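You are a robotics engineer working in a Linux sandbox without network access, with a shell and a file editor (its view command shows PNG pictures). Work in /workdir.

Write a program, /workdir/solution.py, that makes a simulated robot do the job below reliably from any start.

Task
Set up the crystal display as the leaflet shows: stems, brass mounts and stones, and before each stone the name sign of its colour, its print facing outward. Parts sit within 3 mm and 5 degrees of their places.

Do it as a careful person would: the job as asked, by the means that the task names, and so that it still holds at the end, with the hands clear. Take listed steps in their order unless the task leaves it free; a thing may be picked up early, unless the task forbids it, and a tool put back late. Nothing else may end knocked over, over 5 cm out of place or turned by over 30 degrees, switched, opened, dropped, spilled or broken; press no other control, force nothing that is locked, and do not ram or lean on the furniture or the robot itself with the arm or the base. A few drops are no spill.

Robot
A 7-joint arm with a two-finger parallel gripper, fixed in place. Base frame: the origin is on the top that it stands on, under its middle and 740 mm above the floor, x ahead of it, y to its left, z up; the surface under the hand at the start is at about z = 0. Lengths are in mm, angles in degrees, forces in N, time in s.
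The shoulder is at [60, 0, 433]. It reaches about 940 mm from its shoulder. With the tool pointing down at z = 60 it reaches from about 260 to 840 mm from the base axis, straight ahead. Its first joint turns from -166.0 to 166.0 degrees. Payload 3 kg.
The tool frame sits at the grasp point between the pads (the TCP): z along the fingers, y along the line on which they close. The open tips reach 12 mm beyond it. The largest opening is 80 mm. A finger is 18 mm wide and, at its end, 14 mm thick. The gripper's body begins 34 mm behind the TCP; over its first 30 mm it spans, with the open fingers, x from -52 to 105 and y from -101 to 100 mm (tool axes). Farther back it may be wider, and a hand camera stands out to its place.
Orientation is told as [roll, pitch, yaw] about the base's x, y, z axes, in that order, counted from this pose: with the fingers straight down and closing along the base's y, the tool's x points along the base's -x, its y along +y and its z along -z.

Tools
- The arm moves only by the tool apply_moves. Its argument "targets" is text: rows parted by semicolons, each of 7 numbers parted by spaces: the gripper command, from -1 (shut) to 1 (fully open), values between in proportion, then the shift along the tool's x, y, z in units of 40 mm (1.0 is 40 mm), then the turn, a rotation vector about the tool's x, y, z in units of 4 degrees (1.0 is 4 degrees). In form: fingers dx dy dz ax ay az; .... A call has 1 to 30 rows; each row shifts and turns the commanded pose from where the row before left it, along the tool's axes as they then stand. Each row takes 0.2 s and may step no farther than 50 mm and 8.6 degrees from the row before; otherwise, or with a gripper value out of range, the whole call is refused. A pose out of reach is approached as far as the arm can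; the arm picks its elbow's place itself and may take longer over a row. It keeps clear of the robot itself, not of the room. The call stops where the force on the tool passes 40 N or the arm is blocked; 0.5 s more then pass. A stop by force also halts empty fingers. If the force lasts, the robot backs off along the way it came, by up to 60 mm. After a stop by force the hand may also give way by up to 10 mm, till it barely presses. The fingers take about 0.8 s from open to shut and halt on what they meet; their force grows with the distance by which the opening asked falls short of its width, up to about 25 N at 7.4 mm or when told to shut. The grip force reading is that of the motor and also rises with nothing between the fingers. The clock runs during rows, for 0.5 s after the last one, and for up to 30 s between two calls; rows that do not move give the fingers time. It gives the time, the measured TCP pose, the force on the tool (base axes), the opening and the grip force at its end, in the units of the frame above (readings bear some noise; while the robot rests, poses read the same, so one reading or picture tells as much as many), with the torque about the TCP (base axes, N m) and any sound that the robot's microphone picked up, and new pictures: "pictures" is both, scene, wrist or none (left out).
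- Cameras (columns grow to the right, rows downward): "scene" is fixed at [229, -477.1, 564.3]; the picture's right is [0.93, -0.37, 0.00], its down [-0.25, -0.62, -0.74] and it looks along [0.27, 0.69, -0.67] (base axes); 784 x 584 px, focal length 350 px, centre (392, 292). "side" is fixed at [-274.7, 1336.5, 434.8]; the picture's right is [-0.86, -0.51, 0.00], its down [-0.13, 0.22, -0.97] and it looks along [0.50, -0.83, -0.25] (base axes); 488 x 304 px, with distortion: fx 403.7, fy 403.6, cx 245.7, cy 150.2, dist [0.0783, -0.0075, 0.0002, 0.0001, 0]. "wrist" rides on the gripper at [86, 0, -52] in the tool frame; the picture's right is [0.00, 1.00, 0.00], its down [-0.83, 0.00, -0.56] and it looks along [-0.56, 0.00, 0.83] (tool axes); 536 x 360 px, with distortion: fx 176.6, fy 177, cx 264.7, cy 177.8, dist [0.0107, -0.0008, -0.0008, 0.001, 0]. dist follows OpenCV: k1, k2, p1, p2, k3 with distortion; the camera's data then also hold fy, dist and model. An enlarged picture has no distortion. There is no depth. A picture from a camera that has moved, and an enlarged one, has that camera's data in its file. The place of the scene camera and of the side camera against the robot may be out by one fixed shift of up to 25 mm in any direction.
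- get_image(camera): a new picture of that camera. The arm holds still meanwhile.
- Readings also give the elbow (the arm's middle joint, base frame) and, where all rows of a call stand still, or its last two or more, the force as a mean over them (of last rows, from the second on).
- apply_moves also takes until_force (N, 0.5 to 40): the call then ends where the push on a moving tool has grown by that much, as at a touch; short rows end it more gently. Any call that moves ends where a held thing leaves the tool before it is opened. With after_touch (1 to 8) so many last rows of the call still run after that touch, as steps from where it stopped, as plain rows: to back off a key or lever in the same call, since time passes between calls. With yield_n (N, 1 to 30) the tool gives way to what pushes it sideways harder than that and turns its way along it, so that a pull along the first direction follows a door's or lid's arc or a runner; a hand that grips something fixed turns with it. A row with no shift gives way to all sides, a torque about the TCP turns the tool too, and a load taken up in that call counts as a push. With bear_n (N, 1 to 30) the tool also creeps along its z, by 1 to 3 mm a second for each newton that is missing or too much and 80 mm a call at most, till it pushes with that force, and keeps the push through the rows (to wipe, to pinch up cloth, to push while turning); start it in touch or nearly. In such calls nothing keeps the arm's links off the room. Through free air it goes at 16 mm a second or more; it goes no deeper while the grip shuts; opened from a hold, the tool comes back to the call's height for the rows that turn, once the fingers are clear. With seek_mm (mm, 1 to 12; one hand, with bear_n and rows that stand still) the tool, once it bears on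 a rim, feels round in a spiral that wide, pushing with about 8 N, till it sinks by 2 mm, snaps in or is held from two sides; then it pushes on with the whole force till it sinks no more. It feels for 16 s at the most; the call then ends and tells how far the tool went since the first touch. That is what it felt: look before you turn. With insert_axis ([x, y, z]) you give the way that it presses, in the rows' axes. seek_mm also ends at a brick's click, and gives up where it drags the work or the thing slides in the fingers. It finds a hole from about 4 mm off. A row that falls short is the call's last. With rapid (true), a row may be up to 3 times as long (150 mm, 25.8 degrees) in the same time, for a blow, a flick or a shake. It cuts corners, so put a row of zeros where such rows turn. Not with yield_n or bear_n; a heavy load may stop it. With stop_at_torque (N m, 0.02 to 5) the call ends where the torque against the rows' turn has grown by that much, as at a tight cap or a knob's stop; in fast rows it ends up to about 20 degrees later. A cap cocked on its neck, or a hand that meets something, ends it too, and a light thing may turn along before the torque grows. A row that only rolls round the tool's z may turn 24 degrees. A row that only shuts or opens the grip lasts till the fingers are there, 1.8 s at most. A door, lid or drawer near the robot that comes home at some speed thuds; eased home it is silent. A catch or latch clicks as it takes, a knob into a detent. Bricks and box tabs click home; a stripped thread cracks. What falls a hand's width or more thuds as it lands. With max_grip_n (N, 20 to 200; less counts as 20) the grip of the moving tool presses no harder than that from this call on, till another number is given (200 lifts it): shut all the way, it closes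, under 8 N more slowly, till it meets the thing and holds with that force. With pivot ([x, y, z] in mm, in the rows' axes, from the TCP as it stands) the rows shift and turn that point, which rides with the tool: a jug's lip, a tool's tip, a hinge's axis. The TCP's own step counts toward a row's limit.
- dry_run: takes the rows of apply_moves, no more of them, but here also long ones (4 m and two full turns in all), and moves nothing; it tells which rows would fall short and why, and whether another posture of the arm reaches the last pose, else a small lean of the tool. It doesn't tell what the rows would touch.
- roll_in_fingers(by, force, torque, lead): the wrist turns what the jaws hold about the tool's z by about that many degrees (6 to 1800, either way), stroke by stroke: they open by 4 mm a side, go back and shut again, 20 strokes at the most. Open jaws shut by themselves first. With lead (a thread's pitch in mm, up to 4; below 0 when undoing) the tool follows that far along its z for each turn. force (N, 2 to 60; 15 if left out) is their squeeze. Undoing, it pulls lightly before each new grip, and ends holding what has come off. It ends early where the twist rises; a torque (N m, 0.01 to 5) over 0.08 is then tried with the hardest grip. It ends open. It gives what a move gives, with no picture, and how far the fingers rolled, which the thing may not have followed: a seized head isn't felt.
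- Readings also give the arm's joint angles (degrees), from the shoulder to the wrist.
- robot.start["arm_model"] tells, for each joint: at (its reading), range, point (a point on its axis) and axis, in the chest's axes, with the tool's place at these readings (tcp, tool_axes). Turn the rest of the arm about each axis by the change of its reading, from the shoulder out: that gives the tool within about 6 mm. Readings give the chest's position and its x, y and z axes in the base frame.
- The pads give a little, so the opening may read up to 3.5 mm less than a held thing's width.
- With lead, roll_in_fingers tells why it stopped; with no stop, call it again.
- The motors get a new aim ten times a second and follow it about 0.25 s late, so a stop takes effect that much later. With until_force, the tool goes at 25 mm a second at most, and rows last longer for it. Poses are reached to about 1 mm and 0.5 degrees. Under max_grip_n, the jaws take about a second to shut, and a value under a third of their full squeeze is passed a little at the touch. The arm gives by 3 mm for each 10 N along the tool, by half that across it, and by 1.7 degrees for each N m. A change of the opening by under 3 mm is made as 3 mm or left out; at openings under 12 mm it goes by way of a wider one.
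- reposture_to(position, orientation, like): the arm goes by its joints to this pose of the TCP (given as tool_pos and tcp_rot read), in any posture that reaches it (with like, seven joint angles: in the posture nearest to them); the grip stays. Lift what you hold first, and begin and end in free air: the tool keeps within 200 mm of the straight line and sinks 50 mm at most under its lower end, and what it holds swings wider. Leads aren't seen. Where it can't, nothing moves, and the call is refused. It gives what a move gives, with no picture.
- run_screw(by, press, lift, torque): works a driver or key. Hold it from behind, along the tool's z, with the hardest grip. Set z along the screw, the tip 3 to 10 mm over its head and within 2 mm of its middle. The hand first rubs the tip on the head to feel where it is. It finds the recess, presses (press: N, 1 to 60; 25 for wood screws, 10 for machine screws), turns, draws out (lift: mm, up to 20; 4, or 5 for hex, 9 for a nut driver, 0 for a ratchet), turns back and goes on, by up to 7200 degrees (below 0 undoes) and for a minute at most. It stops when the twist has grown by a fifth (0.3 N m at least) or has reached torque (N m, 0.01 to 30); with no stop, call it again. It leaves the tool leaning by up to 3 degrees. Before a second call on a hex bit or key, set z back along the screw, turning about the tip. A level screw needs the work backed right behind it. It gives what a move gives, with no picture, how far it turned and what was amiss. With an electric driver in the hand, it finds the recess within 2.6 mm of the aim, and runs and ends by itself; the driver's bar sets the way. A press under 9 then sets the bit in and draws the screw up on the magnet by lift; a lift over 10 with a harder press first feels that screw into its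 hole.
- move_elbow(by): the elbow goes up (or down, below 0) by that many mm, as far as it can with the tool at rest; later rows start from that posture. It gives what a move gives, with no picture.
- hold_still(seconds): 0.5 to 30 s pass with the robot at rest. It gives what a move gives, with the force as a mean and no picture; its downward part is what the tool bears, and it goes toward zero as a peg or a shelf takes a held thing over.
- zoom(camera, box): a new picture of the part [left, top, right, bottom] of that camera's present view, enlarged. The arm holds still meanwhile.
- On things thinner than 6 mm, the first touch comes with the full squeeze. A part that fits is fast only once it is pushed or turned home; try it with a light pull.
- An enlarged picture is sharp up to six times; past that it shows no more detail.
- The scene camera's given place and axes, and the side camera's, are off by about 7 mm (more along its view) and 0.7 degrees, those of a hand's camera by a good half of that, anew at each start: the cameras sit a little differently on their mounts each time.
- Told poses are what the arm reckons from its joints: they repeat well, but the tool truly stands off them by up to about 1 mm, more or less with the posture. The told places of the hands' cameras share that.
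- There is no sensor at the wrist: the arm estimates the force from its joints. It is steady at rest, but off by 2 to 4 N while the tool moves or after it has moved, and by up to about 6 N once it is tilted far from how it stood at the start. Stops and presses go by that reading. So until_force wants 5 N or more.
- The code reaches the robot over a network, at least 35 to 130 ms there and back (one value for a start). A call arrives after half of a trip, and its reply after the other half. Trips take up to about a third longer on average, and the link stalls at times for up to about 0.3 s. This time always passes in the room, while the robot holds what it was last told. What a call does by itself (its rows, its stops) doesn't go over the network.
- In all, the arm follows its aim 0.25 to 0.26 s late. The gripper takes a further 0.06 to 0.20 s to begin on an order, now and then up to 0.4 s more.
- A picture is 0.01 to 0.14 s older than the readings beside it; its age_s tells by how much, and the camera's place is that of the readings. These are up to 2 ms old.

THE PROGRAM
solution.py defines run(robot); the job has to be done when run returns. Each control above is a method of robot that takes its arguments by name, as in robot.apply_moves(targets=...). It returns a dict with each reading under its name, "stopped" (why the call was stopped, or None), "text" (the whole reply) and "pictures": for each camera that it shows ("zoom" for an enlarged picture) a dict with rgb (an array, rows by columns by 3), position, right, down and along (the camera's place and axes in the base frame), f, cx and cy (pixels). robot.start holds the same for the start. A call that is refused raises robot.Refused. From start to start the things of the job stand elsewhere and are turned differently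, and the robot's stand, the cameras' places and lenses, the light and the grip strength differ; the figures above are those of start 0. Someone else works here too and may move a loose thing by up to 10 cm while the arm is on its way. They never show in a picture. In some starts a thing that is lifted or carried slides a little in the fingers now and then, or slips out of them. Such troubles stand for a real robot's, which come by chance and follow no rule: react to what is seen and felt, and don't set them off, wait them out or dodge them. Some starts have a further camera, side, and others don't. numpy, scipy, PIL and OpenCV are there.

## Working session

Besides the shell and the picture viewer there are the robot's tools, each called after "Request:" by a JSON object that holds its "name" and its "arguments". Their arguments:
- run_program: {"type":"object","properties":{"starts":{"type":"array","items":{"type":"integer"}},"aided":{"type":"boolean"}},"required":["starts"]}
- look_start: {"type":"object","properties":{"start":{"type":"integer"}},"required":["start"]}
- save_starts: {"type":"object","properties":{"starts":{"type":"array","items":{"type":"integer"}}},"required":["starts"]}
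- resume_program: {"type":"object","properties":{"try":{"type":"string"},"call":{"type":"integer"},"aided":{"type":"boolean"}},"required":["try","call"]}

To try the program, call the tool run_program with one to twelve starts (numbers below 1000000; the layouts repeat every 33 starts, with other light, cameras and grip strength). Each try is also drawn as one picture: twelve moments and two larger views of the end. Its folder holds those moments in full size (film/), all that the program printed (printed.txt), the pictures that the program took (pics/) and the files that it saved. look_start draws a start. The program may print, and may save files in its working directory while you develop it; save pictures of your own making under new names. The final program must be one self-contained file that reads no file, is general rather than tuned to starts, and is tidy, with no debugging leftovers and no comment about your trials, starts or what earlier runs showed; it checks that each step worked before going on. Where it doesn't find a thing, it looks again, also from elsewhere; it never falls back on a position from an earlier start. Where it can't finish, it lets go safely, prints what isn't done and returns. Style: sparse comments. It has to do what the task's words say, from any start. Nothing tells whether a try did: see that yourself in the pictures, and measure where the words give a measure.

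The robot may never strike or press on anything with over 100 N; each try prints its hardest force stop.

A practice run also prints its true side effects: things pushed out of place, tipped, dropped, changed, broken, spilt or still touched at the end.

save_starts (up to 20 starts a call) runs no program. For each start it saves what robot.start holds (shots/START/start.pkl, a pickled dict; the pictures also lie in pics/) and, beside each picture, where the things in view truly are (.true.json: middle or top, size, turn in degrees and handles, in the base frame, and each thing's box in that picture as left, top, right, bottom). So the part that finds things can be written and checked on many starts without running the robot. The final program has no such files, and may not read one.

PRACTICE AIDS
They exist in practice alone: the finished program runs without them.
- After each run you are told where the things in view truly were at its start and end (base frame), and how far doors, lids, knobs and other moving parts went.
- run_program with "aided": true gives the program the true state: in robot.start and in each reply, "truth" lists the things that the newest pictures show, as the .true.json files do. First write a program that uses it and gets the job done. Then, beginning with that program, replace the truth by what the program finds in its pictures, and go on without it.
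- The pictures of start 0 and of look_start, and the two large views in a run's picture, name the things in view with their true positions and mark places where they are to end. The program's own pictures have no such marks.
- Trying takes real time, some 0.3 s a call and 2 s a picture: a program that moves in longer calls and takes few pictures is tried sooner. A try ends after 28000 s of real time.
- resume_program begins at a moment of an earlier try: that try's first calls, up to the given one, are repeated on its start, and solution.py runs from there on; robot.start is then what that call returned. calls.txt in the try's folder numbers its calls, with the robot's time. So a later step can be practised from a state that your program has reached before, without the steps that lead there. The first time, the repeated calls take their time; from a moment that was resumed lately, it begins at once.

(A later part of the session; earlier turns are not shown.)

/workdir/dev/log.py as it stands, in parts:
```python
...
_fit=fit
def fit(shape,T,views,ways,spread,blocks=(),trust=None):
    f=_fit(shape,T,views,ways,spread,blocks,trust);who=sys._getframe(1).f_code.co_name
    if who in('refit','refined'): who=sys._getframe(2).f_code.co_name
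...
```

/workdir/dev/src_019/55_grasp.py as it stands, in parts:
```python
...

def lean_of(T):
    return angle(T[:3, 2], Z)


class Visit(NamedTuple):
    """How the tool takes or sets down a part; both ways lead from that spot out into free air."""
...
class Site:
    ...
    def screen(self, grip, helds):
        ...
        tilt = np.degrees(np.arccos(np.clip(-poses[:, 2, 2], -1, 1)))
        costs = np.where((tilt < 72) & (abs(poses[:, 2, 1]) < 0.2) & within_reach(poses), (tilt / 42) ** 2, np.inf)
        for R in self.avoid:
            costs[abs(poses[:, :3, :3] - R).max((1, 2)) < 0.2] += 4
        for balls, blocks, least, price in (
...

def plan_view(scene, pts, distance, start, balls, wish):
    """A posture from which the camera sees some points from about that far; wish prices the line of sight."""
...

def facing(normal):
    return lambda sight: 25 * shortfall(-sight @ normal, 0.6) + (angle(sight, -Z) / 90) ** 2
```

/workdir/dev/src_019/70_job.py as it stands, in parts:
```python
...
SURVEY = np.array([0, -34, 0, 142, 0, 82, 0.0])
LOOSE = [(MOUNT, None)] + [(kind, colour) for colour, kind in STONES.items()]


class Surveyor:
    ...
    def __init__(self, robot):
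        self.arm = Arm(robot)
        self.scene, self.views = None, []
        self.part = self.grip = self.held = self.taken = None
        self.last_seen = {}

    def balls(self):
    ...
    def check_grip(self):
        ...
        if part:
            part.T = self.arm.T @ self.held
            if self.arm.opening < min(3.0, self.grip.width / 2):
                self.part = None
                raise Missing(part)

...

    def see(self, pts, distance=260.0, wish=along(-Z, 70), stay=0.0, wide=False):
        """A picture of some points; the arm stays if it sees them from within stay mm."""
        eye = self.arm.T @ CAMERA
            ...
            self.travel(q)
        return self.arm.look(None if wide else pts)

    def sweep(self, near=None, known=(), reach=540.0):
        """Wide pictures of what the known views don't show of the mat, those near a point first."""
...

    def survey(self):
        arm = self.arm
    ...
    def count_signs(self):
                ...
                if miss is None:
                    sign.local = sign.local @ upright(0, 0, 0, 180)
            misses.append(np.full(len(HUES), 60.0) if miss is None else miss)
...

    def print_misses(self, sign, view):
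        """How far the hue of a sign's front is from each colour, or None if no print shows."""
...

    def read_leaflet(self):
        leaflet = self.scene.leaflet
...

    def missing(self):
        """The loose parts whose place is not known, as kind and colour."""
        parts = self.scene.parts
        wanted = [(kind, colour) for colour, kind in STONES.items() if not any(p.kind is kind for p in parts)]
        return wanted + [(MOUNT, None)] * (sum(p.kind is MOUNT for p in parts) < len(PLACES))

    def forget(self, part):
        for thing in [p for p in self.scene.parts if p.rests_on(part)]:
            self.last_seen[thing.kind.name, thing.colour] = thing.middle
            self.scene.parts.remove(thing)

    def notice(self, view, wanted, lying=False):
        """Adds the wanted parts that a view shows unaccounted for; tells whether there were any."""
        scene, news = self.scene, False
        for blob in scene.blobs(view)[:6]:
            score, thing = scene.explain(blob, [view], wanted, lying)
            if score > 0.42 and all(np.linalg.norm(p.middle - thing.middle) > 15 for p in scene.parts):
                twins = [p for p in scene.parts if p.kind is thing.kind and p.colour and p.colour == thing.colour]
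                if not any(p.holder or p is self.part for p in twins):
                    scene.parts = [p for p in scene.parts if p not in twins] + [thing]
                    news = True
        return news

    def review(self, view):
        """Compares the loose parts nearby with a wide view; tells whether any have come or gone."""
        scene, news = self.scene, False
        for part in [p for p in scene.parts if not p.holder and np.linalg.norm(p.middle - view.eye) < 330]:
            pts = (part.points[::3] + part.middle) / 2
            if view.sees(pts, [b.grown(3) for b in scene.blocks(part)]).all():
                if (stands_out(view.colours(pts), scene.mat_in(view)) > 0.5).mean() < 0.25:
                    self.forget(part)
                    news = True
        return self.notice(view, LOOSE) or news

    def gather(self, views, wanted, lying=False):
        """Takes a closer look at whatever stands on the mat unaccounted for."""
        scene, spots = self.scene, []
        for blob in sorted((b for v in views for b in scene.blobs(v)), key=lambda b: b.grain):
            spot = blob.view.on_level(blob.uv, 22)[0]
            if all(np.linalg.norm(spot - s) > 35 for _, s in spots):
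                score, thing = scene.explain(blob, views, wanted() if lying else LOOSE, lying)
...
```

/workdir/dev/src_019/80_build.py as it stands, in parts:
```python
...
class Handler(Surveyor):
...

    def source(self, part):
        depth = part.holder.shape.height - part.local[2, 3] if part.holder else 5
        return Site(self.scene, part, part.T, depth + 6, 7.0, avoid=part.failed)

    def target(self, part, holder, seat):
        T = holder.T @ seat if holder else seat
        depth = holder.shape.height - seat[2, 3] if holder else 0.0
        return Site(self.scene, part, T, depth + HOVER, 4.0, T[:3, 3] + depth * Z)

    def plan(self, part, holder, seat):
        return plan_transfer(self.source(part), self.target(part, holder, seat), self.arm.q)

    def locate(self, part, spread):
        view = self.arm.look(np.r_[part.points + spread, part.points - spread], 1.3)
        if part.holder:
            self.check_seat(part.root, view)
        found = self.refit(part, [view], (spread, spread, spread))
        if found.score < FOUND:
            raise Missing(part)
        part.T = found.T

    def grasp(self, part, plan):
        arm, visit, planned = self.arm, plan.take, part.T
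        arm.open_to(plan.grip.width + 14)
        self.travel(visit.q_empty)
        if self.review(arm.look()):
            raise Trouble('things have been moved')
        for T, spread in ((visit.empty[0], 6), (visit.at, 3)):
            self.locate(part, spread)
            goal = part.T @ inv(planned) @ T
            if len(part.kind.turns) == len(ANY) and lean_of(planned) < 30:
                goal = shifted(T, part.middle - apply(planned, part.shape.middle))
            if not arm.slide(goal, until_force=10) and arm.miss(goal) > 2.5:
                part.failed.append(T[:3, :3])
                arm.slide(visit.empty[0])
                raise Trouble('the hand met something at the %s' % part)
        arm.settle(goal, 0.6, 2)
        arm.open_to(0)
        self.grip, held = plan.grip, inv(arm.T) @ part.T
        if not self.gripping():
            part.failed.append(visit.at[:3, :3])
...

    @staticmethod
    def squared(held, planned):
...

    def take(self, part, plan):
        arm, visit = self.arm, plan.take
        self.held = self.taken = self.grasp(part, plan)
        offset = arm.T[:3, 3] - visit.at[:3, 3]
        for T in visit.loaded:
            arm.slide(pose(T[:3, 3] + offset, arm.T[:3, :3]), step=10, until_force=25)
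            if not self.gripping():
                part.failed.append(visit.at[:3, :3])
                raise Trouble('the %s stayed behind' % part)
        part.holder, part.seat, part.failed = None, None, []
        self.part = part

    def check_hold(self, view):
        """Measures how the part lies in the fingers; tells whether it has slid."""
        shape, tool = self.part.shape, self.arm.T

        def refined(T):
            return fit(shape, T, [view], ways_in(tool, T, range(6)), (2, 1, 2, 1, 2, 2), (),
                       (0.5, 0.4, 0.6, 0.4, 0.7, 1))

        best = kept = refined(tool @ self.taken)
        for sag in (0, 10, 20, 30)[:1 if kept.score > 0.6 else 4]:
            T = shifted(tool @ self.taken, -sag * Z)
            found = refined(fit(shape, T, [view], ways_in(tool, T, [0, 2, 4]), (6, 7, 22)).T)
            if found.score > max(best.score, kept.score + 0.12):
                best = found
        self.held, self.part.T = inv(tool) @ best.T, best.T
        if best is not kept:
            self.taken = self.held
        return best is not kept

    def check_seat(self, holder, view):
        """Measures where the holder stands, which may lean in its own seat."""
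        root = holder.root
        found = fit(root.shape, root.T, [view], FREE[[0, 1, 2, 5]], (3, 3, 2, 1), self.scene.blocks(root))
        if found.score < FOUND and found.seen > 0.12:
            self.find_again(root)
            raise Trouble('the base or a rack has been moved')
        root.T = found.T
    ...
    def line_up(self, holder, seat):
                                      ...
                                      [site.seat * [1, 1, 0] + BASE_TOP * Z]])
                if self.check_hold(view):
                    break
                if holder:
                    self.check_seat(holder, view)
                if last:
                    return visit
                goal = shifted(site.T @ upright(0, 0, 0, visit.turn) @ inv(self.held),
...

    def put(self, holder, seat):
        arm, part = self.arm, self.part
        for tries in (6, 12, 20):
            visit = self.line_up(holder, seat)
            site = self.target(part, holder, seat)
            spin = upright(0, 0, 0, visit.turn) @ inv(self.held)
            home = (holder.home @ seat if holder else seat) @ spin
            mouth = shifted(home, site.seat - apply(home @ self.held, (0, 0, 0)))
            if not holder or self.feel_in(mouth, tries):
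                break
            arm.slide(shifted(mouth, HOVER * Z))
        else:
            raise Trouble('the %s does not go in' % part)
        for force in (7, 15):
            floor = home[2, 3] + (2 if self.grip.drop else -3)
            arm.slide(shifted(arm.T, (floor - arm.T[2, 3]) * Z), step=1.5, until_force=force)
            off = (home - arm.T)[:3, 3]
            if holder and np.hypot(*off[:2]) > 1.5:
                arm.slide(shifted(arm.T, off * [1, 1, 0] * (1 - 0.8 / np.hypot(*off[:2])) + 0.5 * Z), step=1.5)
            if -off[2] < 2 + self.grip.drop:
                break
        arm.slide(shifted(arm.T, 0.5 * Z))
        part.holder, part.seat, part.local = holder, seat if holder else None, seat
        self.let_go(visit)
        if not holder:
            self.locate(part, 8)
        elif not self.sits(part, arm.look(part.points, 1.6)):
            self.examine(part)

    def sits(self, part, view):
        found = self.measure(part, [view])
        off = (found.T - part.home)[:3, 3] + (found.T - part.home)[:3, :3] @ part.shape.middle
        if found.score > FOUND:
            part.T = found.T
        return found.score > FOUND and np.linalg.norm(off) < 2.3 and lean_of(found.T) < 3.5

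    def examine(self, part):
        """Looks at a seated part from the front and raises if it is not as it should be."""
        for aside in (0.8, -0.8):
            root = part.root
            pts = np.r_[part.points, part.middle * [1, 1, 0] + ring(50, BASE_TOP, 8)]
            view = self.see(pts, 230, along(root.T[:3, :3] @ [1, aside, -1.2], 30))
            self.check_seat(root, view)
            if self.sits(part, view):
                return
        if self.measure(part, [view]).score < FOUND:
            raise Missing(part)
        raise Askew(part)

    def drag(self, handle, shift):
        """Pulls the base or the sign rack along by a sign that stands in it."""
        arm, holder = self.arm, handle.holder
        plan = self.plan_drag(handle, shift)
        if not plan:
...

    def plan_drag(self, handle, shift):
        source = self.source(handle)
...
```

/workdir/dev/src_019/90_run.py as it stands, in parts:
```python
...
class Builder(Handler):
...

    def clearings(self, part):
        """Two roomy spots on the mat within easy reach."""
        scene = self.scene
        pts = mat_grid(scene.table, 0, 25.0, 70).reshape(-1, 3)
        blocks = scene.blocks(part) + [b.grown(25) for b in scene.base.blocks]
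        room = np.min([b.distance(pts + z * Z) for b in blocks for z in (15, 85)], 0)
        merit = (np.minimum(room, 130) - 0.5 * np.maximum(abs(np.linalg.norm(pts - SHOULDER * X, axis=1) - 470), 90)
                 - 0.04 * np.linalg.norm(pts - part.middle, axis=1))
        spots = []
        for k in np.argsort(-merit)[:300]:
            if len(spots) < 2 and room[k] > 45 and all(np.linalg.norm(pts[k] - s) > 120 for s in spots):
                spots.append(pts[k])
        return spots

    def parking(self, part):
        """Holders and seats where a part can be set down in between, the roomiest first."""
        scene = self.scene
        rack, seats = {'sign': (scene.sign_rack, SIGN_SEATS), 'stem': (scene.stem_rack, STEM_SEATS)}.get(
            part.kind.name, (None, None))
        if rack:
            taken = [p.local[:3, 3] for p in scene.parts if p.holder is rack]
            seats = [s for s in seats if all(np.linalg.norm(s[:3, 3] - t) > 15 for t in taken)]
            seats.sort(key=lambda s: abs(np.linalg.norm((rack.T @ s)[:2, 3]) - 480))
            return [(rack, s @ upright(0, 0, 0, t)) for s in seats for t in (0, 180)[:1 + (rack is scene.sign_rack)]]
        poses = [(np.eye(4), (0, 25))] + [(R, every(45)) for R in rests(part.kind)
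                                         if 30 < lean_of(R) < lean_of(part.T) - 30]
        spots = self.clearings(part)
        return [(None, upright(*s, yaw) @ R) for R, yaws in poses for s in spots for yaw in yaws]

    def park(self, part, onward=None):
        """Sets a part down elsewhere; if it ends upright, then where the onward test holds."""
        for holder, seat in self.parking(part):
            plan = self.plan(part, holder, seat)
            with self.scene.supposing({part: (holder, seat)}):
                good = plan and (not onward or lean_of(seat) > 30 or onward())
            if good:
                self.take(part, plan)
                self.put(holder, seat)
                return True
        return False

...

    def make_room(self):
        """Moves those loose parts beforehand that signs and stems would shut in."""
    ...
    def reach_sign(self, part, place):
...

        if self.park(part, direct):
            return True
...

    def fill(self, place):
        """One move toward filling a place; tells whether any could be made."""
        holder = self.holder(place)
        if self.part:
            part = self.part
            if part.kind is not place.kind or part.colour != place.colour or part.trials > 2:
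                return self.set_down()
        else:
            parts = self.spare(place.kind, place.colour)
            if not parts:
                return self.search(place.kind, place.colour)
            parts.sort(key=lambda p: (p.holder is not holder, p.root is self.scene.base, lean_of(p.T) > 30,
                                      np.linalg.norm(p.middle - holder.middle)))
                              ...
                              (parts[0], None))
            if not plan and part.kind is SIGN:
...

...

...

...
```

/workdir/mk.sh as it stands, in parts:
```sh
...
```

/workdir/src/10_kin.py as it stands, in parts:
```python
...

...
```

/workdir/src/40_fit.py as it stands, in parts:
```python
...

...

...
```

```bash
cd /workdir/dev; cat > /tmp/e2.py <<'E'
from ed import *
sub('src/70_job.py',
"LOOSE = [(MOUNT, None)] + [(kind, colour) for colour, kind in STONES.items()]\n","LETTERED = 0.03\n",
"        self.last_seen = {}\n","        self.last_seen, self.lost, self.failed = {}, [], []\n",
'''            part.T = self.arm.T @ self.held
            if self.arm.opening <''','''            part.T = self.arm.T @ self.held
            if not self.gripping():
                self.arm.open_to(0)
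            if self.arm.opening <''',
"stay=0.0, wide=False):","stay=0.0, border=1.15):",
'''"""A picture of some points; the arm stays if it sees them from within stay mm."""''',
'''"""A picture of some points, wide if no border is given; the arm stays if it sees them from near enough."""''',
"self.arm.look(None if wide else pts)","self.arm.look(pts if border else None, border)")
between('src/70_job.py','    def sweep(','    def survey(','''    def sweep(self, near=None, known=(), reach=540.0, nooks=False):
        """Wide pictures of what the known views don't show of the mat, those near a point first."""
        scene = self.scene
        pts = mat_grid(scene.table, 10, 35.0, 25).reshape(-1, 3)
        for thing in scene.things[1:] if nooks else ():
            x, y, _ = thing.shape.blocks[0].half
            rim = apply(thing.T, frame(-x - 6, x + 6, -y - 6, y + 6, 6))
            top = level_grid(thing.T, (10 - x, x), (10 - y, y), thing.shape.height + 5, 30.0)
            pts = np.r_[pts, top.reshape(-1, 3), np.linspace(rim, np.roll(rim, 1, 0), 8, False).reshape(-1, 3)]
        pts = pts[np.min([b.distance(pts) for b in scene.blocks()], 0) > (4 if nooks else 25)]
        pts = pts[(apply(inv(scene.leaflet.T), pts)[:, 0] < 0) | (abs(apply(inv(scene.leaflet.T), pts)[:, 1]) > 230)]
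        pts = pts[PLATE.grown(-30 * nooks * (X + Y)).distance(pts + 75 * Z) > 0]
        apart = np.linalg.norm(pts[:, None] - pts, axis=-1)

        def hidden(view):
            return ~view.sees(pts, scene.blocks()) | (np.linalg.norm(pts - view.eye, axis=1) > reach)

        todo, tries = np.all([np.ones(len(pts), bool)] + [hidden(v) for v in known], 0), np.zeros(len(pts))
        while todo.any():
            crowd = (apart < 110) @ todo.astype(int)
            merit = crowd if near is None else 4 * np.minimum(crowd, 15) - np.linalg.norm(pts - near, axis=1)
            k = np.where(todo, merit, -np.inf).argmax()
            if near is None and crowd[k] < 8:
                return
            patch = pts[todo & (apart[k] < 110)]
            tries += apart[k] < 60
            todo &= tries < 1 + nooks
            try:
                view = self.see(patch, 290 if nooks else 340, border=None)
            except Trouble:
                continue
            todo &= hidden(view)
            yield view

''')
between('src/70_job.py','    def print_misses(','    def read_leaflet(','''    def front(self, sign, view, low, high):
        """The colours of a band across a sign's front and how much lettering it bears, if the view shows it."""
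        y, z = np.meshgrid(np.linspace(-20, 20, 41), np.linspace(low, high, 15))
        pts = apply(sign.T, np.c_[np.full(y.size, -2), y.ravel(), z.ravel()])
        pts = pts[view.sees(pts, self.scene.blocks(sign))]
        if len(pts) < 150 or unit(sign.middle - view.eye) @ sign.T[:3, 0] < 0.22:
            return None, 0.0
        rgb = view.colours(pts)
        return rgb, np.percentile(abs(np.diff(np.log(rgb.sum(1) + 20))), 85)

    def print_misses(self, sign, view):
        """How far the hue of a sign's front is from each colour, or None if no print shows."""
        rgb, lettering = self.front(sign, view, 14, 28)
        if rgb is None:
            return None
        hue, chroma = hue_and_chroma(rgb, self.scene.mat)
        misses = np.median(hue_misses(hue[chroma >= np.median(chroma)]), 0)
        return misses if lettering > LETTERED or misses[:-1].min() < 20 else None

    def read_sign(self, sign, views):
        """Turns a sign's pose over so that its lettering is where the views show it, or else out of their sight."""
        readings = []
        for T in [sign.T] + [sign.T @ SIGN.shape.over(axis) for axis in (X, Y, Z)]:
            sign.T = T
            readings.append(max(((self.front(sign, v, 19.5, 24.5)[1], v, T) for v in views), key=lambda r: r[0]))
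        lettering, view, T = max(readings, key=lambda r: r[0])
        sign.unread = lettering < 2 * LETTERED
        sign.T = min(readings, key=lambda r: r[0])[2] if sign.unread else T
        misses = None if sign.unread else self.print_misses(sign, view)
        if misses is not None:
            others = [p.colour for p in self.scene.parts if p.kind is SIGN and p is not sign]
            sign.colour = min((miss, c) for miss, c in zip(misses, HUES) if c not in others)[1]

''')
between('src/70_job.py','    def missing(',None,'''    def missing(self):
        """The parts whose place is not known, as kind and colour."""
        wanted = list(INVENTORY)
        for part in self.scene.parts:
            if (part.kind, part.colour) in wanted:
                wanted.remove((part.kind, part.colour))
        return wanted

    def forget(self, part):
        for thing in [p for p in self.scene.parts if p.rests_on(part)]:
            self.last_seen[thing.kind.name, thing.colour] = thing.middle
            self.lost.append((thing.kind, thing.colour))
            self.scene.parts.remove(thing)

    def admit(self, thing):
        """Adds a part to the scene; a loose stone of its colour is then no longer where it was."""
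        scene = self.scene
        twins = [p for p in scene.parts if p.kind is thing.kind and p.colour and p.colour == thing.colour]
        new = not any(p.holder or p is self.part for p in twins)
        if new:
            scene.parts = [p for p in scene.parts if p not in twins] + [thing]
        return new

    def notice(self, view):
        """Adds the upright mounts and stones that a view shows unaccounted for; tells whether there were any."""
        scene, news = self.scene, False
        for blob in [b for b in Backdrop(scene, view).blobs() if b.grain < 2.5][:6]:
            score, thing = scene.explain(blob, [view])
            if score > 0.42 and all(np.linalg.norm(p.middle - thing.middle) > 15 for p in scene.parts):
                news = self.admit(thing) or news
        return news

    def miss(self, view):
        """Forgets the loose parts nearby that a wide view doesn't show in their places."""
        scene, count = self.scene, len(self.scene.parts)
        for part in [p for p in scene.parts if not p.holder and np.linalg.norm(p.middle - view.eye) < 330]:
            pts = (part.points[::3] + part.middle) / 2
            if view.sees(pts, [b.grown(3) for b in scene.blocks(part)]).all():
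                if (stands_out(view.colours(pts), scene.mat_in(view)) > 0.5).mean() < 0.25:
                    self.forget(part)
        return len(scene.parts) < count

    def gather(self, views):
        """Takes a closer look at whatever stands on the mat unaccounted for."""
        scene, spots = self.scene, []
        for blob in sorted((b for v in views for b in Backdrop(scene, v).blobs()), key=lambda b: b.grain):
            spot = blob.view.on_level(blob.uv, 22)[0]
            if all(np.linalg.norm(spot - s) > 35 for _, s in spots):
                score, thing = scene.explain(blob, views)
                if score > 0.12:
                    spots.append((score, thing.middle))
        for _, spot in sorted(spots, key=lambda s: (s[0] < 0.28, np.arctan2(s[1][1], s[1][0]))):
            if self.missing() and all(np.linalg.norm(p.middle - spot) > 25 for p in scene.parts):
                self.notice(self.see(spot + corners(box((-45, -45, -25), (45, 45, 40))), 330, stay=600))

    def identify(self, spot, wanted):
        """Looks at a spot from three sides and adds the wanted part that is there, however it lies."""
        scene, backdrops = self.scene, []
        border = 1 + max(kind.shape.radius for kind, _ in wanted) / 22
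        for _ in range(3):
            wish = unlike([spot - b.view.eye for b in backdrops])
            backdrops.append(Backdrop(scene, self.see(spot + ring(25, 0, 8), 230, wish, border=border)))
        found = [(scene.pose_of(kind, spot, backdrops), kind, colour) for kind, colour in wanted]
        (score, overlap, T), kind, colour = max(found, key=lambda f: f[0][0] * f[0][1])
        if score > FOUND and score * overlap > 0.2:
            thing = Thing(kind.shape, T, kind, colour)
            if kind is SIGN:
                self.read_sign(thing, [b.view for b in backdrops])
            self.admit(thing)

    def search(self, kind, colour):
        """Looks for a part, from where it was last seen outward; tells whether it turned up."""
        before, spots = self.missing().count((kind, colour)), []
        near = self.last_seen.get((kind.name, colour), self.scene.base.middle) * [1, 1, 0]
        for view in self.sweep(near, reach=420.0, nooks=True):
            self.miss(view)
            for blob in Backdrop(self.scene, view).blobs(on_wood=True)[:4]:
                wanted = [w for k, w in enumerate(self.missing())
                          if may_be(*w, blob.colour) and w not in self.missing()[:k]]
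                if wanted and blob.grain < 3 and all(np.linalg.norm(blob.spot - s) > 25 for s in spots):
                    spots.append(blob.spot)
                    with contextlib.suppress(Trouble):
                        self.identify(blob.spot, wanted)
                if self.missing().count((kind, colour)) < before:
                    return True
        return False

    def recover(self):
        """Looks for what has just gone astray, which may lie in the way."""
        while self.lost and not self.part:
            wanted = self.lost.pop()
            if wanted in self.missing():
                self.search(*wanted)

    def take_stock(self):
        self.survey()
        self.calibrate()
        self.count_stems()
        design = self.read_leaflet()
        self.count_signs()
        self.gather(self.views)
        for view in self.sweep(self.scene.base.middle, self.views) if self.missing() else ():
            self.gather([view])
            if not self.missing():
                break
        self.lost = self.missing()
        self.recover()
        return design
''')
sub('src/70_job.py',"                    sign.local = sign.local @ upright(0, 0, 0, 180)","                    sign.local = sign.seat = sign.seat @ upright(0, 0, 0, 180)")
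sub('src/47_scene.py',"        self.failed, self.origin, self.trials = [], [], 0","        self.origin, self.trials, self.unread = [], 0, False")
sub('src/55_grasp.py',
'''        for R in self.avoid:
            costs[abs(poses[:, :3, :3] - R).max((1, 2)) < 0.2] += 4''',
'''        for T in self.avoid:
            costs[(abs(poses - T)[:, :3] < [0.2, 0.2, 0.2, 20]).all((1, 2))] += 4''',
"(abs(poses[:, 2, 1]) < 0.2)","(abs(poses[:, 2, 1]) < 0.35)",
"(tilt / 42) ** 2, np.inf)","(tilt / 42) ** 2, np.inf)\n        costs += 6 * abs(poses[:, 2, 1])",
'''def facing(normal):''','''def unlike(sights):
    return lambda sight: (angle(sight, -Z) / 50) ** 2 + 12 * sum(shortfall(angle(sight, s), 55) for s in sights)


def facing(normal):''',
'''def plan_view(''','''def roominess(scene, part, pts):
    """How free and how easy to reach some spots on the mat are."""
    blocks = scene.blocks(part) + [b.grown(25) for b in scene.base.blocks]
    room = np.min([b.distance(pts * [1, 1, 0] + z * Z) for b in blocks for z in (15, 85)], 0)
    reach = abs(np.linalg.norm(pts[:, :2] - SHOULDER[:2], axis=1) - 470)
    return np.where(scene.on_mat(pts, 70), np.minimum(room, 130), -90) - 0.5 * np.maximum(reach - 90, 0)


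def plan_push(scene, part, start, rng, count=8000):
    """Joints to begin at and the tool poses of a stroke by which shut fingers sweep a part into the open."""
    solid, balls, load = scene.blocks(part) + scene.room, hand_balls(0), balls_of(part.shape, part.T)
    blocks, steps = for_hand(solid), np.arange(0, 121, 10.0)
    ways = about_z(rng.uniform(0, 2 * np.pi, count))[:, :, 0]
    tilts = np.radians(rng.choice([0, 0, 20, -20, 35], count))
    poses = np.tile(np.eye(4), (count, 1, 1))
    poses[:, :3, :3] = (about_z(rng.uniform(0, 2 * np.pi, count))
                        @ Rotation.from_rotvec(np.outer(tilts, Y)).as_matrix() @ DOWN)
    poses[:, :3, 3] = rng.choice(load[:, :3], count) - 22 * ways + rng.uniform(-10, 10, (count, 3))
    poses[:, 2, 3] = part.points[:, 2].min() + 1.5 + 12 * np.cos(tilts) + 9 * abs(np.sin(tilts))

    def moved(T, shifts):
        return [shifted(T, s) for s in shifts]

    i = np.nonzero(hand_gaps(poses, finger_balls(0), part.blocks) > 2)[0]
    i = i[hand_gaps([shifted(poses[k], 10 * ways[k]) for k in i], finger_balls(0), part.blocks) < -2]
    options = []
    for k in i[hand_gaps(poses[i], balls, blocks + part.blocks) > 1.2][:250]:
        T, shifts = poses[k], np.outer(steps, ways[k])
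        free = ((hand_gaps(moved(T, shifts), balls, blocks) > 1.2)
                & (hand_gaps(moved(pose(2 * Z), shifts), load, solid) > -1.5))
        merits = np.where(np.minimum.accumulate(free) & (steps > 20), roominess(scene, part, part.middle + shifts)
                          + 0.1 * steps - abs(np.cross(ways[k], part.middle - T[:3, 3])[2]), -np.inf)
        options.append((merits.max() - 10 * abs(tilts[k]), T, shifted(T, shifts[merits.argmax()])))
    for merit, first, last in sorted(options, key=lambda o: -o[0])[:40]:
        lifts = np.outer(steps[:9], Z)
        if merit > -np.inf and min(hand_gaps(moved(first, lifts), balls, blocks + part.blocks).min(),
                                   hand_gaps(moved(last, lifts), balls, blocks).min()) > 1.2:
            stroke = [shifted(first, lifts[-1]), first, last, shifted(last, lifts[-1])]
            for _, trail in best_postures(stroke[::-1], solid, start):
                return trail[-1], stroke
    return None, None


def plan_view(''')

between('src/80_build.py','    def source(','    @staticmethod','''    def source(self, part):
        load, blocks = balls_of(part.shape, part.T), self.scene.blocks(part)
        lifts = np.arange(0, 40.0, 2)
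        clear = hand_gaps([pose(z * Z) for z in lifts], load, blocks) > 0
        return Site(self.scene, part, part.T, max(lifts[clear.argmax()] + 6, 11), 7.0, avoid=self.failed)

    def target(self, part, holder, seat):
        T = holder.T @ seat if holder else seat
        depth = holder.shape.height - seat[2, 3] if holder else 0.0
        return Site(self.scene, part, T, depth + HOVER, 4.0, T[:3, 3] + depth * Z)

    def plan(self, part, holder, seat):
        """The best transfer; if either end of a lying part will do for its top, it is left with the better one."""
        plans, either = [], (part.kind.name == 'stem' or part.unread) and abs(lean_of(part.T) - 90) < 40
        for T in [part.T] + [part.T @ part.shape.over(X)] * bool(either):
            part.T = T
            plans.append((plan_transfer(self.source(part), self.target(part, holder, seat), self.arm.q), T))
        plan, part.T = min(plans, key=lambda p: p[0].cost if p[0] else np.inf)
        return plan

    def locate(self, part, spread):
        view = self.arm.look(np.r_[part.points + spread, part.points - spread], 1.3)
        if part.holder:
            self.check_seat(part.root, view)
            found = self.measure(part, [view])
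        else:
            found = self.refit(part, [view], (spread, spread, spread))
        if found.score < FOUND and found.seen > 0.3:
            raise Missing(part)
        if found.score > FOUND:
            part.T = found.T

    def grasp(self, part, plan):
        arm, visit, planned = self.arm, plan.take, part.T
        arm.open_to(plan.grip.width + 14)
        self.travel(visit.q_empty)
        view = arm.look()
        if any([self.miss(view), self.notice(view)]):
            raise Trouble('things have been moved')
        for T, spread, step in ((visit.empty[0], 6, 20), (visit.at, 3, 3.5)):
            self.locate(part, spread)
            goal = part.T @ inv(planned) @ T
            if part.kind.round and lean_of(planned) < 30:
                goal = shifted(T, apply(part.T - planned, plan.grip.spot))
            if not arm.slide(goal, step, until_force=10) and arm.miss(goal) > 2.5:
                self.failed.append(visit.at)
                arm.slide(visit.empty[0])
                arm.slide(visit.empty[1])
                raise Missing(part) if not part.holder else Trouble('the hand met something at the %s' % part)
        arm.settle(goal, 0.6, 2)
        tips = apply(arm.T, frame(-9, 9, 0, 0, 12))[:, 2].min() - part.points[:, 2].min()
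        if 0 < tips < 3.5 and lean_of(planned) > 30:
            arm.slide(shifted(arm.T, (0.2 - tips) * Z), step=1)
        arm.open_to(0)
        self.grip, held = plan.grip, inv(arm.T) @ part.T
        if not self.gripping():
            self.failed.append(visit.at)
            self.let_go(visit)
            raise Missing(part) if not part.holder else Trouble('the fingers missed the %s' % part)
        return self.squared(held, plan.held)

''')
between('src/80_build.py','    def take(','    def check_seat(','''    def take(self, part, plan):
        arm, visit = self.arm, plan.take
        self.held = self.taken = self.grasp(part, plan)
        offset = arm.T[:3, 3] - visit.at[:3, 3]
        for T in visit.loaded:
            arm.slide(pose(T[:3, 3] + offset, arm.T[:3, :3]), step=10, until_force=25)
            if not self.gripping():
                arm.open_to(0)
            if arm.opening < min(3.0, self.grip.width / 2):
                self.failed.append(visit.at)
                arm.slide(shifted(visit.loaded[-1], offset), until_force=15)
                raise Missing(part)
        part.holder = part.seat = None
        self.part = part

    def check_hold(self, view):
        """Measures how the part lies in the fingers; tells whether it has sagged or swung."""
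        shape, tool = self.part.shape, self.arm.T

        def refined(T):
            return fit(shape, T, [view], ways_in(tool, T, range(6)), (2, 1, 2, 1, 2, 2), (),
                       (0.5, 0.4, 0.6, 0.4, 0.7, 1))

        best = kept = refined(tool @ self.taken)
        down = unit(np.cross(np.cross(tool[:3, 1], -Z), tool[:3, 1]))
        pads = pose(tool[:3, 3], np.stack([np.cross(tool[:3, 1], down), tool[:3, 1], down], 1))
        for sag, swing in itertools.product((0, 10, 20, 30), (0, -15, 15)) if kept.score < 0.62 else [(0, 0)]:
            T = pads @ pose(sag * Z, turn(Y, swing)) @ inv(pads) @ tool @ self.taken
            found = refined(fit(shape, T, [view], ways_in(pads, T, [0, 2, 4]), (1.5 + sag / 10, 6, 9), (),
                                (0.1 + sag / 100, 3, 3)).T)
            if found.score > kept.score + 0.12 and (found.score - 0.35) * found.length > (best.score - 0.35) * best.length:
                best = found
        self.held, self.part.T = inv(tool) @ best.T, best.T
        if best is not kept:
            self.taken = self.held
        return best is not kept

''')
sub('src/80_build.py',
'''                if self.check_hold(view):
                    break
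                if holder:
                    self.check_seat(holder, view)
                if last:
                    return visit''','''                if self.check_hold(view) and holder:
                    break
                if holder:
                    self.check_seat(holder, view)
                if last or not holder:
                    return visit''')
between('src/80_build.py','    def put(','    def sits(','''    def put(self, holder, seat):
        arm, part = self.arm, self.part
        part.trials += 1
        for tries in (6, 14):
            visit = self.line_up(holder, seat)
            site = self.target(part, holder, seat)
            spin = upright(0, 0, 0, visit.turn) @ inv(self.held)
            home = (holder.home @ seat if holder else seat) @ spin
            mouth = shifted(home, site.seat - apply(home @ self.held, (0, 0, 0)))
            if not holder:
                arm.slide(shifted(home, 10 * Z), step=6, until_force=8)
                arm.slide(shifted(home, -20 * Z), step=1.5, until_force=6)
                break
            if self.feel_in(mouth, tries) and self.push_home(home):
                break
            arm.slide(shifted(mouth, HOVER * Z), step=6)
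        else:
            raise Trouble('the %s does not go in' % part)
        self.check_grip()
        arm.slide(shifted(arm.T, 0.5 * Z))
        part.holder, part.seat, part.local, part.trials = holder, seat if holder else None, seat, 0
        self.let_go(visit)
        if lean_of(seat) > 30:
            self.forget(part)
        elif not holder:
            self.locate(part, 8)
        elif part.unread or not self.sits(part, arm.look(part.points, 1.6)):
            self.examine(part)

    def push_home(self, home):
        """Lowers the part in its seat; tells whether it stopped at the depth where the seat ends."""
        arm, drop = self.arm, self.grip.drop
        for force in (7, 15):
            arm.slide(shifted(arm.T, (home[2, 3] + (2 if drop else -6) - arm.T[2, 3]) * Z), step=1.5, until_force=force)
            off = (home - arm.T)[:3, 3]
            if np.hypot(*off[:2]) > 1.5:
                arm.slide(shifted(arm.T, off * [1, 1, 0] * (1 - 0.8 / np.hypot(*off[:2])) + 0.5 * Z), step=1.5)
            if -off[2] < 2 + drop:
                return off[2] < 4.5
        return -off[2] < 3.5 + drop

''')
sub('src/80_build.py',
'''        """Looks at a seated part from the front and raises if it is not as it should be."""
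        for aside in (0.8, -0.8):
            root = part.root
            pts = np.r_[part.points, part.middle * [1, 1, 0] + ring(50, BASE_TOP, 8)]
            view = self.see(pts, 230, along(root.T[:3, :3] @ [1, aside, -1.2], 30))
            self.check_seat(root, view)
            if self.sits(part, view):
                return
''','''        """Looks at a seated part from the front and raises if it is not as it should be."""
        root, colour = part.root, part.colour
        for aside in (0.8, -0.8):
            pts = np.r_[part.points, part.middle * [1, 1, 0] + ring(50, BASE_TOP, 8)]
            sight = part.home[:3, :3] @ [1, aside / 3, -0.9] if part.unread else root.T[:3, :3] @ [1, aside, -1.2]
            view = self.see(pts, 230, along(sight, 30))
            self.check_seat(root, view)
            if part.unread:
                self.read_sign(part, [view])
                if not part.unread and (part.colour != colour or part.T[:3, 2] @ Z < 0):
                    part.seat = part.local
                    raise Askew(part)
                part.T = part.home
            if not part.unread and self.sits(part, view):
                return
''',
'''    def plan_drag(''','''    def push(self, part):
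        """Sweeps a loose part that can't be gripped into the open; tells whether there was a way."""
        arm = self.arm
        q, stroke = plan_push(self.scene, part, arm.q, self.rng)
        if not stroke:
            return False
        arm.open_to(0)
        self.travel(q)
        if arm.slide(shifted(stroke[1], 15 * Z), until_force=8) and arm.slide(stroke[1], step=2, until_force=7):
            arm.slide(stroke[2], step=4, until_force=12)
            part.T = shifted(part.T, (arm.T - stroke[1])[:3, 3])
        arm.slide(shifted(arm.T, (stroke[3] - stroke[2])[:3, 3]))
        self.forget(part)
        return True

    def plan_drag(''')
sub('src/70_job.py',"        self.scene, self.views = None, []\n","        self.scene, self.views, self.rng = None, [], np.random.default_rng(0)\n")

between('src/90_run.py','    def clearings(','    def make_room(','''    def clearings(self, part):
        """Two roomy spots on the mat within easy reach."""
        pts = mat_grid(self.scene.table, 0, 25.0, 70).reshape(-1, 3)
        room, spots = roominess(self.scene, part, pts), []
        for k in np.argsort(0.04 * np.linalg.norm(pts - part.middle, axis=1) - room)[:300]:
            if len(spots) < 2 and room[k] > 45 and all(np.linalg.norm(pts[k] - s) > 120 for s in spots):
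                spots.append(pts[k])
        return spots

    def parking(self, part):
        """Holders and seats where a part can be stood up in between, the roomiest first."""
        scene = self.scene
        rack, seats = {'sign': (scene.sign_rack, SIGN_SEATS), 'stem': (scene.stem_rack, STEM_SEATS)}.get(
            part.kind.name, (None, None))
        if not rack:
            return [(None, upright(*s, yaw)) for s in self.clearings(part) for yaw in (0, 25)]
        others = [b for p in scene.parts for b in p.blocks]
        seats = [s for s in seats if min(b.distance(apply(rack.T @ s, 28 * Z)) for b in others) > 12]
        seats.sort(key=lambda s: abs(np.linalg.norm((rack.T @ s)[:2, 3]) - 480))
        return [(rack, s @ upright(0, 0, 0, t)) for s in seats for t in (0, 180)[:1 + (rack is scene.sign_rack)]]

    def bedding(self, part, leans):
        """Poses a little over the clearings in which a part can be let go to lie there."""
        beds = []
        for R, spot, yaw in itertools.product(leans, self.clearings(part), self.rng.permutation(every(45))):
            T = upright(*spot, yaw) @ pose(R=R) @ pose(-part.shape.middle)
            beds.append((None, shifted(T, (14 - apply(T, part.shape.points)[:, 2].min()) * Z)))
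        return beds

    def move(self, part, plan, holder, seat):
        self.take(part, plan)
        self.vacate(part)
        self.put(holder, seat)
        return True

    def vacate(self, part):
        for place in self.places:
            if place.part and place.part.rests_on(part):
                place.part = None

    def park(self, part, options, onward=None):
        """Sets a part down at the first option that it can be taken to and where the onward test holds."""
        for holder, seat in options:
            plan = self.plan(part, holder, seat)
            with self.scene.supposing({part: (holder, seat)}):
                good = plan and (not onward or onward())
            if good:
                return self.move(part, plan, holder, seat)
        return False

    def rescue(self, part, onward):
        """Stands up a part that has fallen, or else brings it to where that is easier."""
        beds = self.bedding(part, [part.T[:3, :3] if lean_of(part.T) < 125 else turn(Y, 95)])
        return (self.park(part, self.parking(part), onward) or self.park(part, self.parking(part))
                or self.park(part, beds[:8], onward) or self.park(part, beds)
                or (not part.holder and self.push(part)))

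    def dig_out(self, part, onward=None):
        """Parks a part, or else the nearest one that may be in the way."""
        parts = self.scene.parts
        near = [p for p in parts if p is not part and np.linalg.norm(p.middle - part.middle) < 140
                and (not p.holder or part.fallen) and not any(q.holder is p for q in parts)]
        near.sort(key=lambda p: np.linalg.norm(p.middle - part.middle) + 100 * bool(p.holder))
        return (self.park(part, self.parking(part), onward) or any(self.park(p, self.parking(p)) for p in near)
                or (not part.holder and self.push(part)))

''')
sub('src/90_run.py',"        if self.park(part, direct):","        if self.park(part, self.parking(part), direct):")
between('src/90_run.py','    def fill(','    def urgency(','''    def fill(self, place):
        """One move toward filling a place; tells whether any could be made."""
        holder, part = self.holder(place), self.part
        if not part:
            return self.fetch(place, holder)
        if part.kind is not place.kind or part.colour != place.colour or part.trials > 1:
            return self.set_down()
        self.put(holder, place.seat)
        place.part = part
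        return True

    def fetch(self, place, holder):
        """Takes up a part for a place, a fallen one first, or else makes way for that."""
        def direct():
            return self.plan(part, holder, place.seat)

        parts = self.spare(place.kind, place.colour)
        if not parts:
            return self.search(place.kind, place.colour)
        parts.sort(key=lambda p: (p.holder is not holder, not p.fallen, p.root is self.scene.base,
                                  np.linalg.norm(p.middle - holder.middle)))
        for part in parts:
            plan = direct()
            if plan:
                self.take(part, plan)
                return True
            if part.fallen and self.rescue(part, direct):
                return True
        for part in parts:
            if self.reach_sign(part, place) if part.kind is SIGN and not part.fallen else self.dig_out(part, direct):
                return True
        return False

    def set_down(self):
        """Frees the hand: stands the part up somewhere or, failing that, lays it on the mat."""
        part = self.part
        part.T = self.arm.T @ self.held
        leans = [turn(Y, tilt) @ DOWN @ self.held[:3, :3] for tilt in (0, -25, 25, -45, 45)]
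        leans.sort(key=lambda R: abs(lean_of(R) - 90))
        for holder, seat in self.parking(part) * (part.trials < 3) + self.bedding(part, leans):
            if self.target(part, holder, seat).visit(self.grip, self.held, self.arm.q):
                self.put(holder, seat)
                return True
        return False

    def attempt(self, action, *args):
        """Runs a step; after a mishap it corrects the scene and tells that another try is worth it."""
        going = True
        try:
            going = action(*args)
        except Trouble as trouble:
            print('Trouble:', trouble)
            if isinstance(trouble, Mishap):
                self.vacate(trouble.part)
            if isinstance(trouble, Missing):
                self.forget(trouble.part)
        self.recover()
        return going

    def complete(self, places):
        """Fills the places of one step, coming back to those that did not work at first."""
        for _ in range(3):
            for place in places:
                for _ in range(12):
                    if place.part or not self.holder(place) or not self.attempt(self.fill, place):
                        break

    def build(self):
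        self.places = places_of(self.take_stock())
        signs, *steps = [self.places[k:k + len(PLACES)] for k in range(0, len(self.places), len(PLACES))]
        self.make_room()
        signs.sort(key=self.urgency)
        for again in range(3):
            self.complete(signs)
            if self.scene.base.origin and not again:
                self.attempt(self.restore_base)
            for places in steps:
                self.complete(places)
            self.attempt(self.inspect)
            if all(place.part for place in self.places):
                return

''')
sub('src/47_scene.py','''    def rests_on(self''','''    @property
    def fallen(self):
        return lean_of(self.T) > 30 or (not self.holder and (self.T[2, 3] > 5 or self.kind.name in ('sign', 'stem')))

    def rests_on(self''')
sub('src/55_grasp.py','''def lean_of(T):
    return angle(T[:3, 2], Z)


''','')
sub('src/10_kin.py','''def wrap(deg''','''def lean_of(T):
    return angle(T[:3, 2], Z)


def wrap(deg''')
E
PYTHONPATH=. python /tmp/e2.py && python -c "
from lib import *
print('ok')"
```

```text
ok
```

```bash
cd /workdir/dev; cat > /tmp/e3.py <<'E'
from ed import *
sub('src/80_build.py',
"load, blocks) > 0\n","load, blocks) > 1\n",
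'''until_force=15)
                raise Missing(part)
''','''until_force=15)
                if not part.holder:
                    raise Missing(part)
                self.locate(part, 3)
                raise Trouble('the %s stayed behind' % part)
''',
'''            if -off[2] < 2 + drop:
                return off[2] < 4.5
        return -off[2] < 3.5 + drop
''','''            if -off[2] < 2 + drop:
                break
        return off[2] < 4.5
''',
"tells whether it stopped at the depth where the seat ends.","tells whether it met anything by the depth at which that ends.",
'''                if not part.unread and (part.colour != colour or part.T[:3, 2] @ Z < 0):
                    part.seat = part.local
                    raise Askew(part)
                part.T = part.home
            if not part.unread and self.sits(part, view):''','''                if part.colour != colour or np.trace(part.T[:3, :3].T @ part.home[:3, :3]) < 0:
                    part.seat = part.local
                    raise Askew(part)
            if self.sits(part, view):''')
sub('src/70_job.py',"for axis in (X, Y, Z)]:\n            sign.T = T","for axis in (Z, X, Y)]:\n            sign.T = T")
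E
PYTHONPATH=. python /tmp/e3.py; cat > t32.py <<'E'
from lib import *
import collections
class H(Handler):
    def __init__(s): pass
class A: pass
res=collections.defaultdict(list)
for st in map(int,sys.argv[2:]):
    V,err,sc,F=load2('%s_start%d'%(sys.argv[1],st));seen=set();prev=-9
    for f in F:
        if f[1]=='check_hold' and f[0] not in seen:
            seen.add(f[0]);first=f[0]-prev>1;prev=f[0]
            if not first: continue
            shape=eval(f[2]);v=V[f[0]];h=H();h.arm=A();h.arm.T=v.tool;h.part=Thing(shape,f[3],SIGN);h.taken=inv(v.tool)@f[3]
            name=f[2][:4] if 'STONE' not in f[2] else f[2][8:12]
            if name=='SIGN': name+='e' if v.opening>20 else 'f'
            r=h.check_hold(v);ref=h.part.T;res[name,0].append(9*r)
            if r: print('slid',st,f[0],name,(ref-f[3])[:3,3]);continue
            for s in (4,8,15,25):
                if name[:4]=='SIGN' and s>15: continue
                h.taken=inv(v.tool)@shifted(ref,s*Z);h.check_hold(v)
                res[name,s].append(np.linalg.norm((h.part.T-ref)[:3,3]))
for name in sorted({k[0] for k in res}):
    print(name,len(res[name,0]),'  '.join('%d: med %.1f bad %d%%'%(s,np.median(res[name,s]),100*np.mean(np.array(res[name,s])>2)) for s in (0,4,8,15,25) if res[name,s]))
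E
(time python t32.py 019 7 10 14) > /tmp/o1 2>&1 & python t32.py 018 2 3 11 > /tmp/o2 2>&1; wait; cat /tmp/o1 /tmp/o2
```

```text
slid 10 66 STEM [  0.2   -0.12 -18.79]
MOUN 13 0: med 0.0 bad 0%  4: med 0.1 bad 0%  8: med 0.1 bad 0%  15: med 0.1 bad 0%  25: med 0.1 bad 0%
SIGNf 15 0: med 0.0 bad 0%  4: med 3.8 bad 86%  8: med 7.7 bad 66%  15: med 10.6 bad 73%
STEM 15 0: med 0.0 bad 6%  4: med 3.8 bad 64%  8: med 0.1 bad 42%  15: med 14.9 bad 64%  25: med 24.9 bad 64%
blue 4 0: med 0.0 bad 0%  4: med 0.3 bad 0%  8: med 0.3 bad 0%  15: med 0.3 bad 25%  25: med 0.3 bad 0%
gree 2 0: med 0.0 bad 0%  4: med 0.5 bad 0%  8: med 0.1 bad 0%  15: med 0.2 bad 0%  25: med 0.1 bad 0%
pink 2 0: med 0.0 bad 0%  4: med 0.6 bad 0%  8: med 0.1 bad 0%  15: med 0.1 bad 0%  25: med 0.1 bad 0%
purp 3 0: med 0.0 bad 0%  4: med 0.2 bad 0%  8: med 0.1 bad 0%  15: med 0.2 bad 0%  25: med 0.2 bad 0%
yell 3 0: med 0.0 bad 0%  4: med 1.4 bad 33%  8: med 0.2 bad 0%  15: med 0.2 bad 33%  25: med 0.2 bad 0%

real	5m24.211s
user	5m19.164s
sys	0m1.804s
MOUN 15 0: med 0.0 bad 0%  4: med 0.1 bad 0%  8: med 0.1 bad 0%  15: med 0.1 bad 0%  25: med 0.1 bad 0%
SIGNf 15 0: med 0.0 bad 0%  4: med 2.2 bad 53%  8: med 4.4 bad 66%  15: med 1.0 bad 40%
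STEM 15 0: med 0.0 bad 0%  4: med 3.8 bad 53%  8: med 7.9 bad 60%  15: med 14.9 bad 73%  25: med 24.9 bad 73%
blue 3 0: med 0.0 bad 0%  4: med 0.1 bad 0%  8: med 0.1 bad 0%  15: med 0.1 bad 0%  25: med 0.1 bad 0%
gree 3 0: med 0.0 bad 0%  4: med 0.5 bad 0%  8: med 0.5 bad 0%  15: med 0.5 bad 0%  25: med 0.5 bad 0%
pink 3 0: med 0.0 bad 0%  4: med 0.6 bad 0%  8: med 0.2 bad 0%  15: med 0.1 bad 0%  25: med 0.1 bad 0%
purp 3 0: med 0.0 bad 0%  4: med 1.1 bad 0%  8: med 0.1 bad 0%  15: med 0.1 bad 0%  25: med 0.1 bad 0%
yell 3 0: med 0.0 bad 0%  4: med 0.2 bad 0%  8: med 0.2 bad 0%  15: med 0.2 bad 0%  25: med 0.2 bad 0%
```

```bash
cd /workdir/dev; cat > /tmp/e4.py <<'E'
from ed import *
sub('src/40_fit.py',
'''def edges_in(shape, T, views, blocks):
    return [e for e in (Edges(shape, T, v, blocks) for v in views) if len(e.uv) > 3]
''','''def edges_in(shape, T, views, blocks, lengthwise):
    edges = [e for e in (Edges(shape, T, v, blocks) for v in views) if len(e.uv) > 3]
    for e in edges if lengthwise else ():
        telling = abs(e.jacobian[:, 2]) + 0.01
        e.weight = e.weight * (0.5 + 0.5 * telling / np.average(telling, weights=e.weight))
    return edges
''',
'''blocks=(), trust=None):
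    """Moves a shape along the given twists, by up to about the spread, onto the edges in the views."""''',
'''blocks=(), trust=None, lengthwise=False):
    """Moves a shape along the given twists, by up to about the spread, onto the edges in the views.

    With lengthwise, the few edges that tell where it is along its own axis count as much as the rest."""''',
'''        edges = edges_in(shape, T, views, blocks)
        if not edges or''','''        edges = edges_in(shape, T, views, blocks, lengthwise)
        if not edges or''',
'''        edges = edges_in(shape, T, views, blocks)
        if not edges:''','''        edges = edges_in(shape, T, views, blocks, lengthwise)
        if not edges:''')
between('src/80_build.py','    def check_hold(','    def check_seat(','''    def check_hold(self, view):
        """Measures how the part lies in the fingers; tells whether it has sagged or swung."""
        shape, tool = self.part.shape, self.arm.T
        down = unit(np.cross(np.cross(tool[:3, 1], -Z), tool[:3, 1]))
        pads = pose(tool[:3, 3], np.stack([np.cross(tool[:3, 1], down), tool[:3, 1], down], 1))

        def refined(T):
            return fit(shape, T, [view], ways_in(tool, T, range(6)), (2, 1, 2, 1, 2, 2), (),
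                       (0.5, 0.4, 0.6, 0.4, 0.7, 1), True)

        def merit(found):
            return (found.score - 0.2) * np.sqrt(found.length)

        best = kept = refined(tool @ self.taken)
        starts = [(4, 0), (13, 0), (22, 0), (31, 0), (4, 15), (4, -15), (18, 15), (18, -15)]
        for sag, swing in starts[:1 if kept.score > 0.72 else 4 if kept.score > 0.55 else None]:
            T = pads @ pose(sag * Z, turn(Y, swing)) @ inv(pads) @ tool @ self.taken
            found = refined(fit(shape, T, [view], ways_in(pads, T, [0, 1, 2, 4]), (1 + sag / 15, 0.7, 5.5, 7), (),
                                (0.1 + sag / 100, 0.4, 3, 3), True).T)
            if found.score > kept.score + 0.1 and merit(found) > merit(best):
                best = found
        self.held, self.part.T = inv(tool) @ best.T, best.T
        if best is not kept:
            self.taken = self.held
        return best is not kept

''')
sub('src/47_scene.py',"found = fit(shape, T, views, ways, spread, blocks)","found = fit(shape, T, views, ways, spread, blocks, lengthwise=True)")
sub('dev/log.py',"def fit(shape,T,views,ways,spread,blocks=(),trust=None):\n    f=_fit(shape,T,views,ways,spread,blocks,trust)","def fit(shape,T,views,ways,spread,blocks=(),trust=None,lengthwise=False):\n    f=_fit(shape,T,views,ways,spread,blocks,trust,lengthwise)")
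sub('dev/t32.py',"            r=h.check_hold(v);ref","            if name[:4] not in ('SIGN','STEM'): continue\n            r=h.check_hold(v);ref")
E
PYTHONPATH=. python /tmp/e4.py; python t32.py 019 7 10 14 > /tmp/o1 2>&1 & python t32.py 018 2 3 11 > /tmp/o2 2>&1; wait; cat /tmp/o1 /tmp/o2
```

```text
slid 10 66 STEM [  0.16  -0.14 -18.82]
SIGNf 15 0: med 0.0 bad 0%  4: med 2.1 bad 53%  8: med 0.5 bad 20%  15: med 0.3 bad 13%
STEM 15 0: med 0.0 bad 6%  4: med 0.1 bad 7%  8: med 0.1 bad 7%  15: med 0.1 bad 7%  25: med 0.1 bad 0%
SIGNf 15 0: med 0.0 bad 0%  4: med 0.5 bad 33%  8: med 0.4 bad 33%  15: med 0.4 bad 26%
STEM 15 0: med 0.0 bad 0%  4: med 0.1 bad 6%  8: med 0.1 bad 6%  15: med 0.1 bad 0%  25: med 0.1 bad 6%
```

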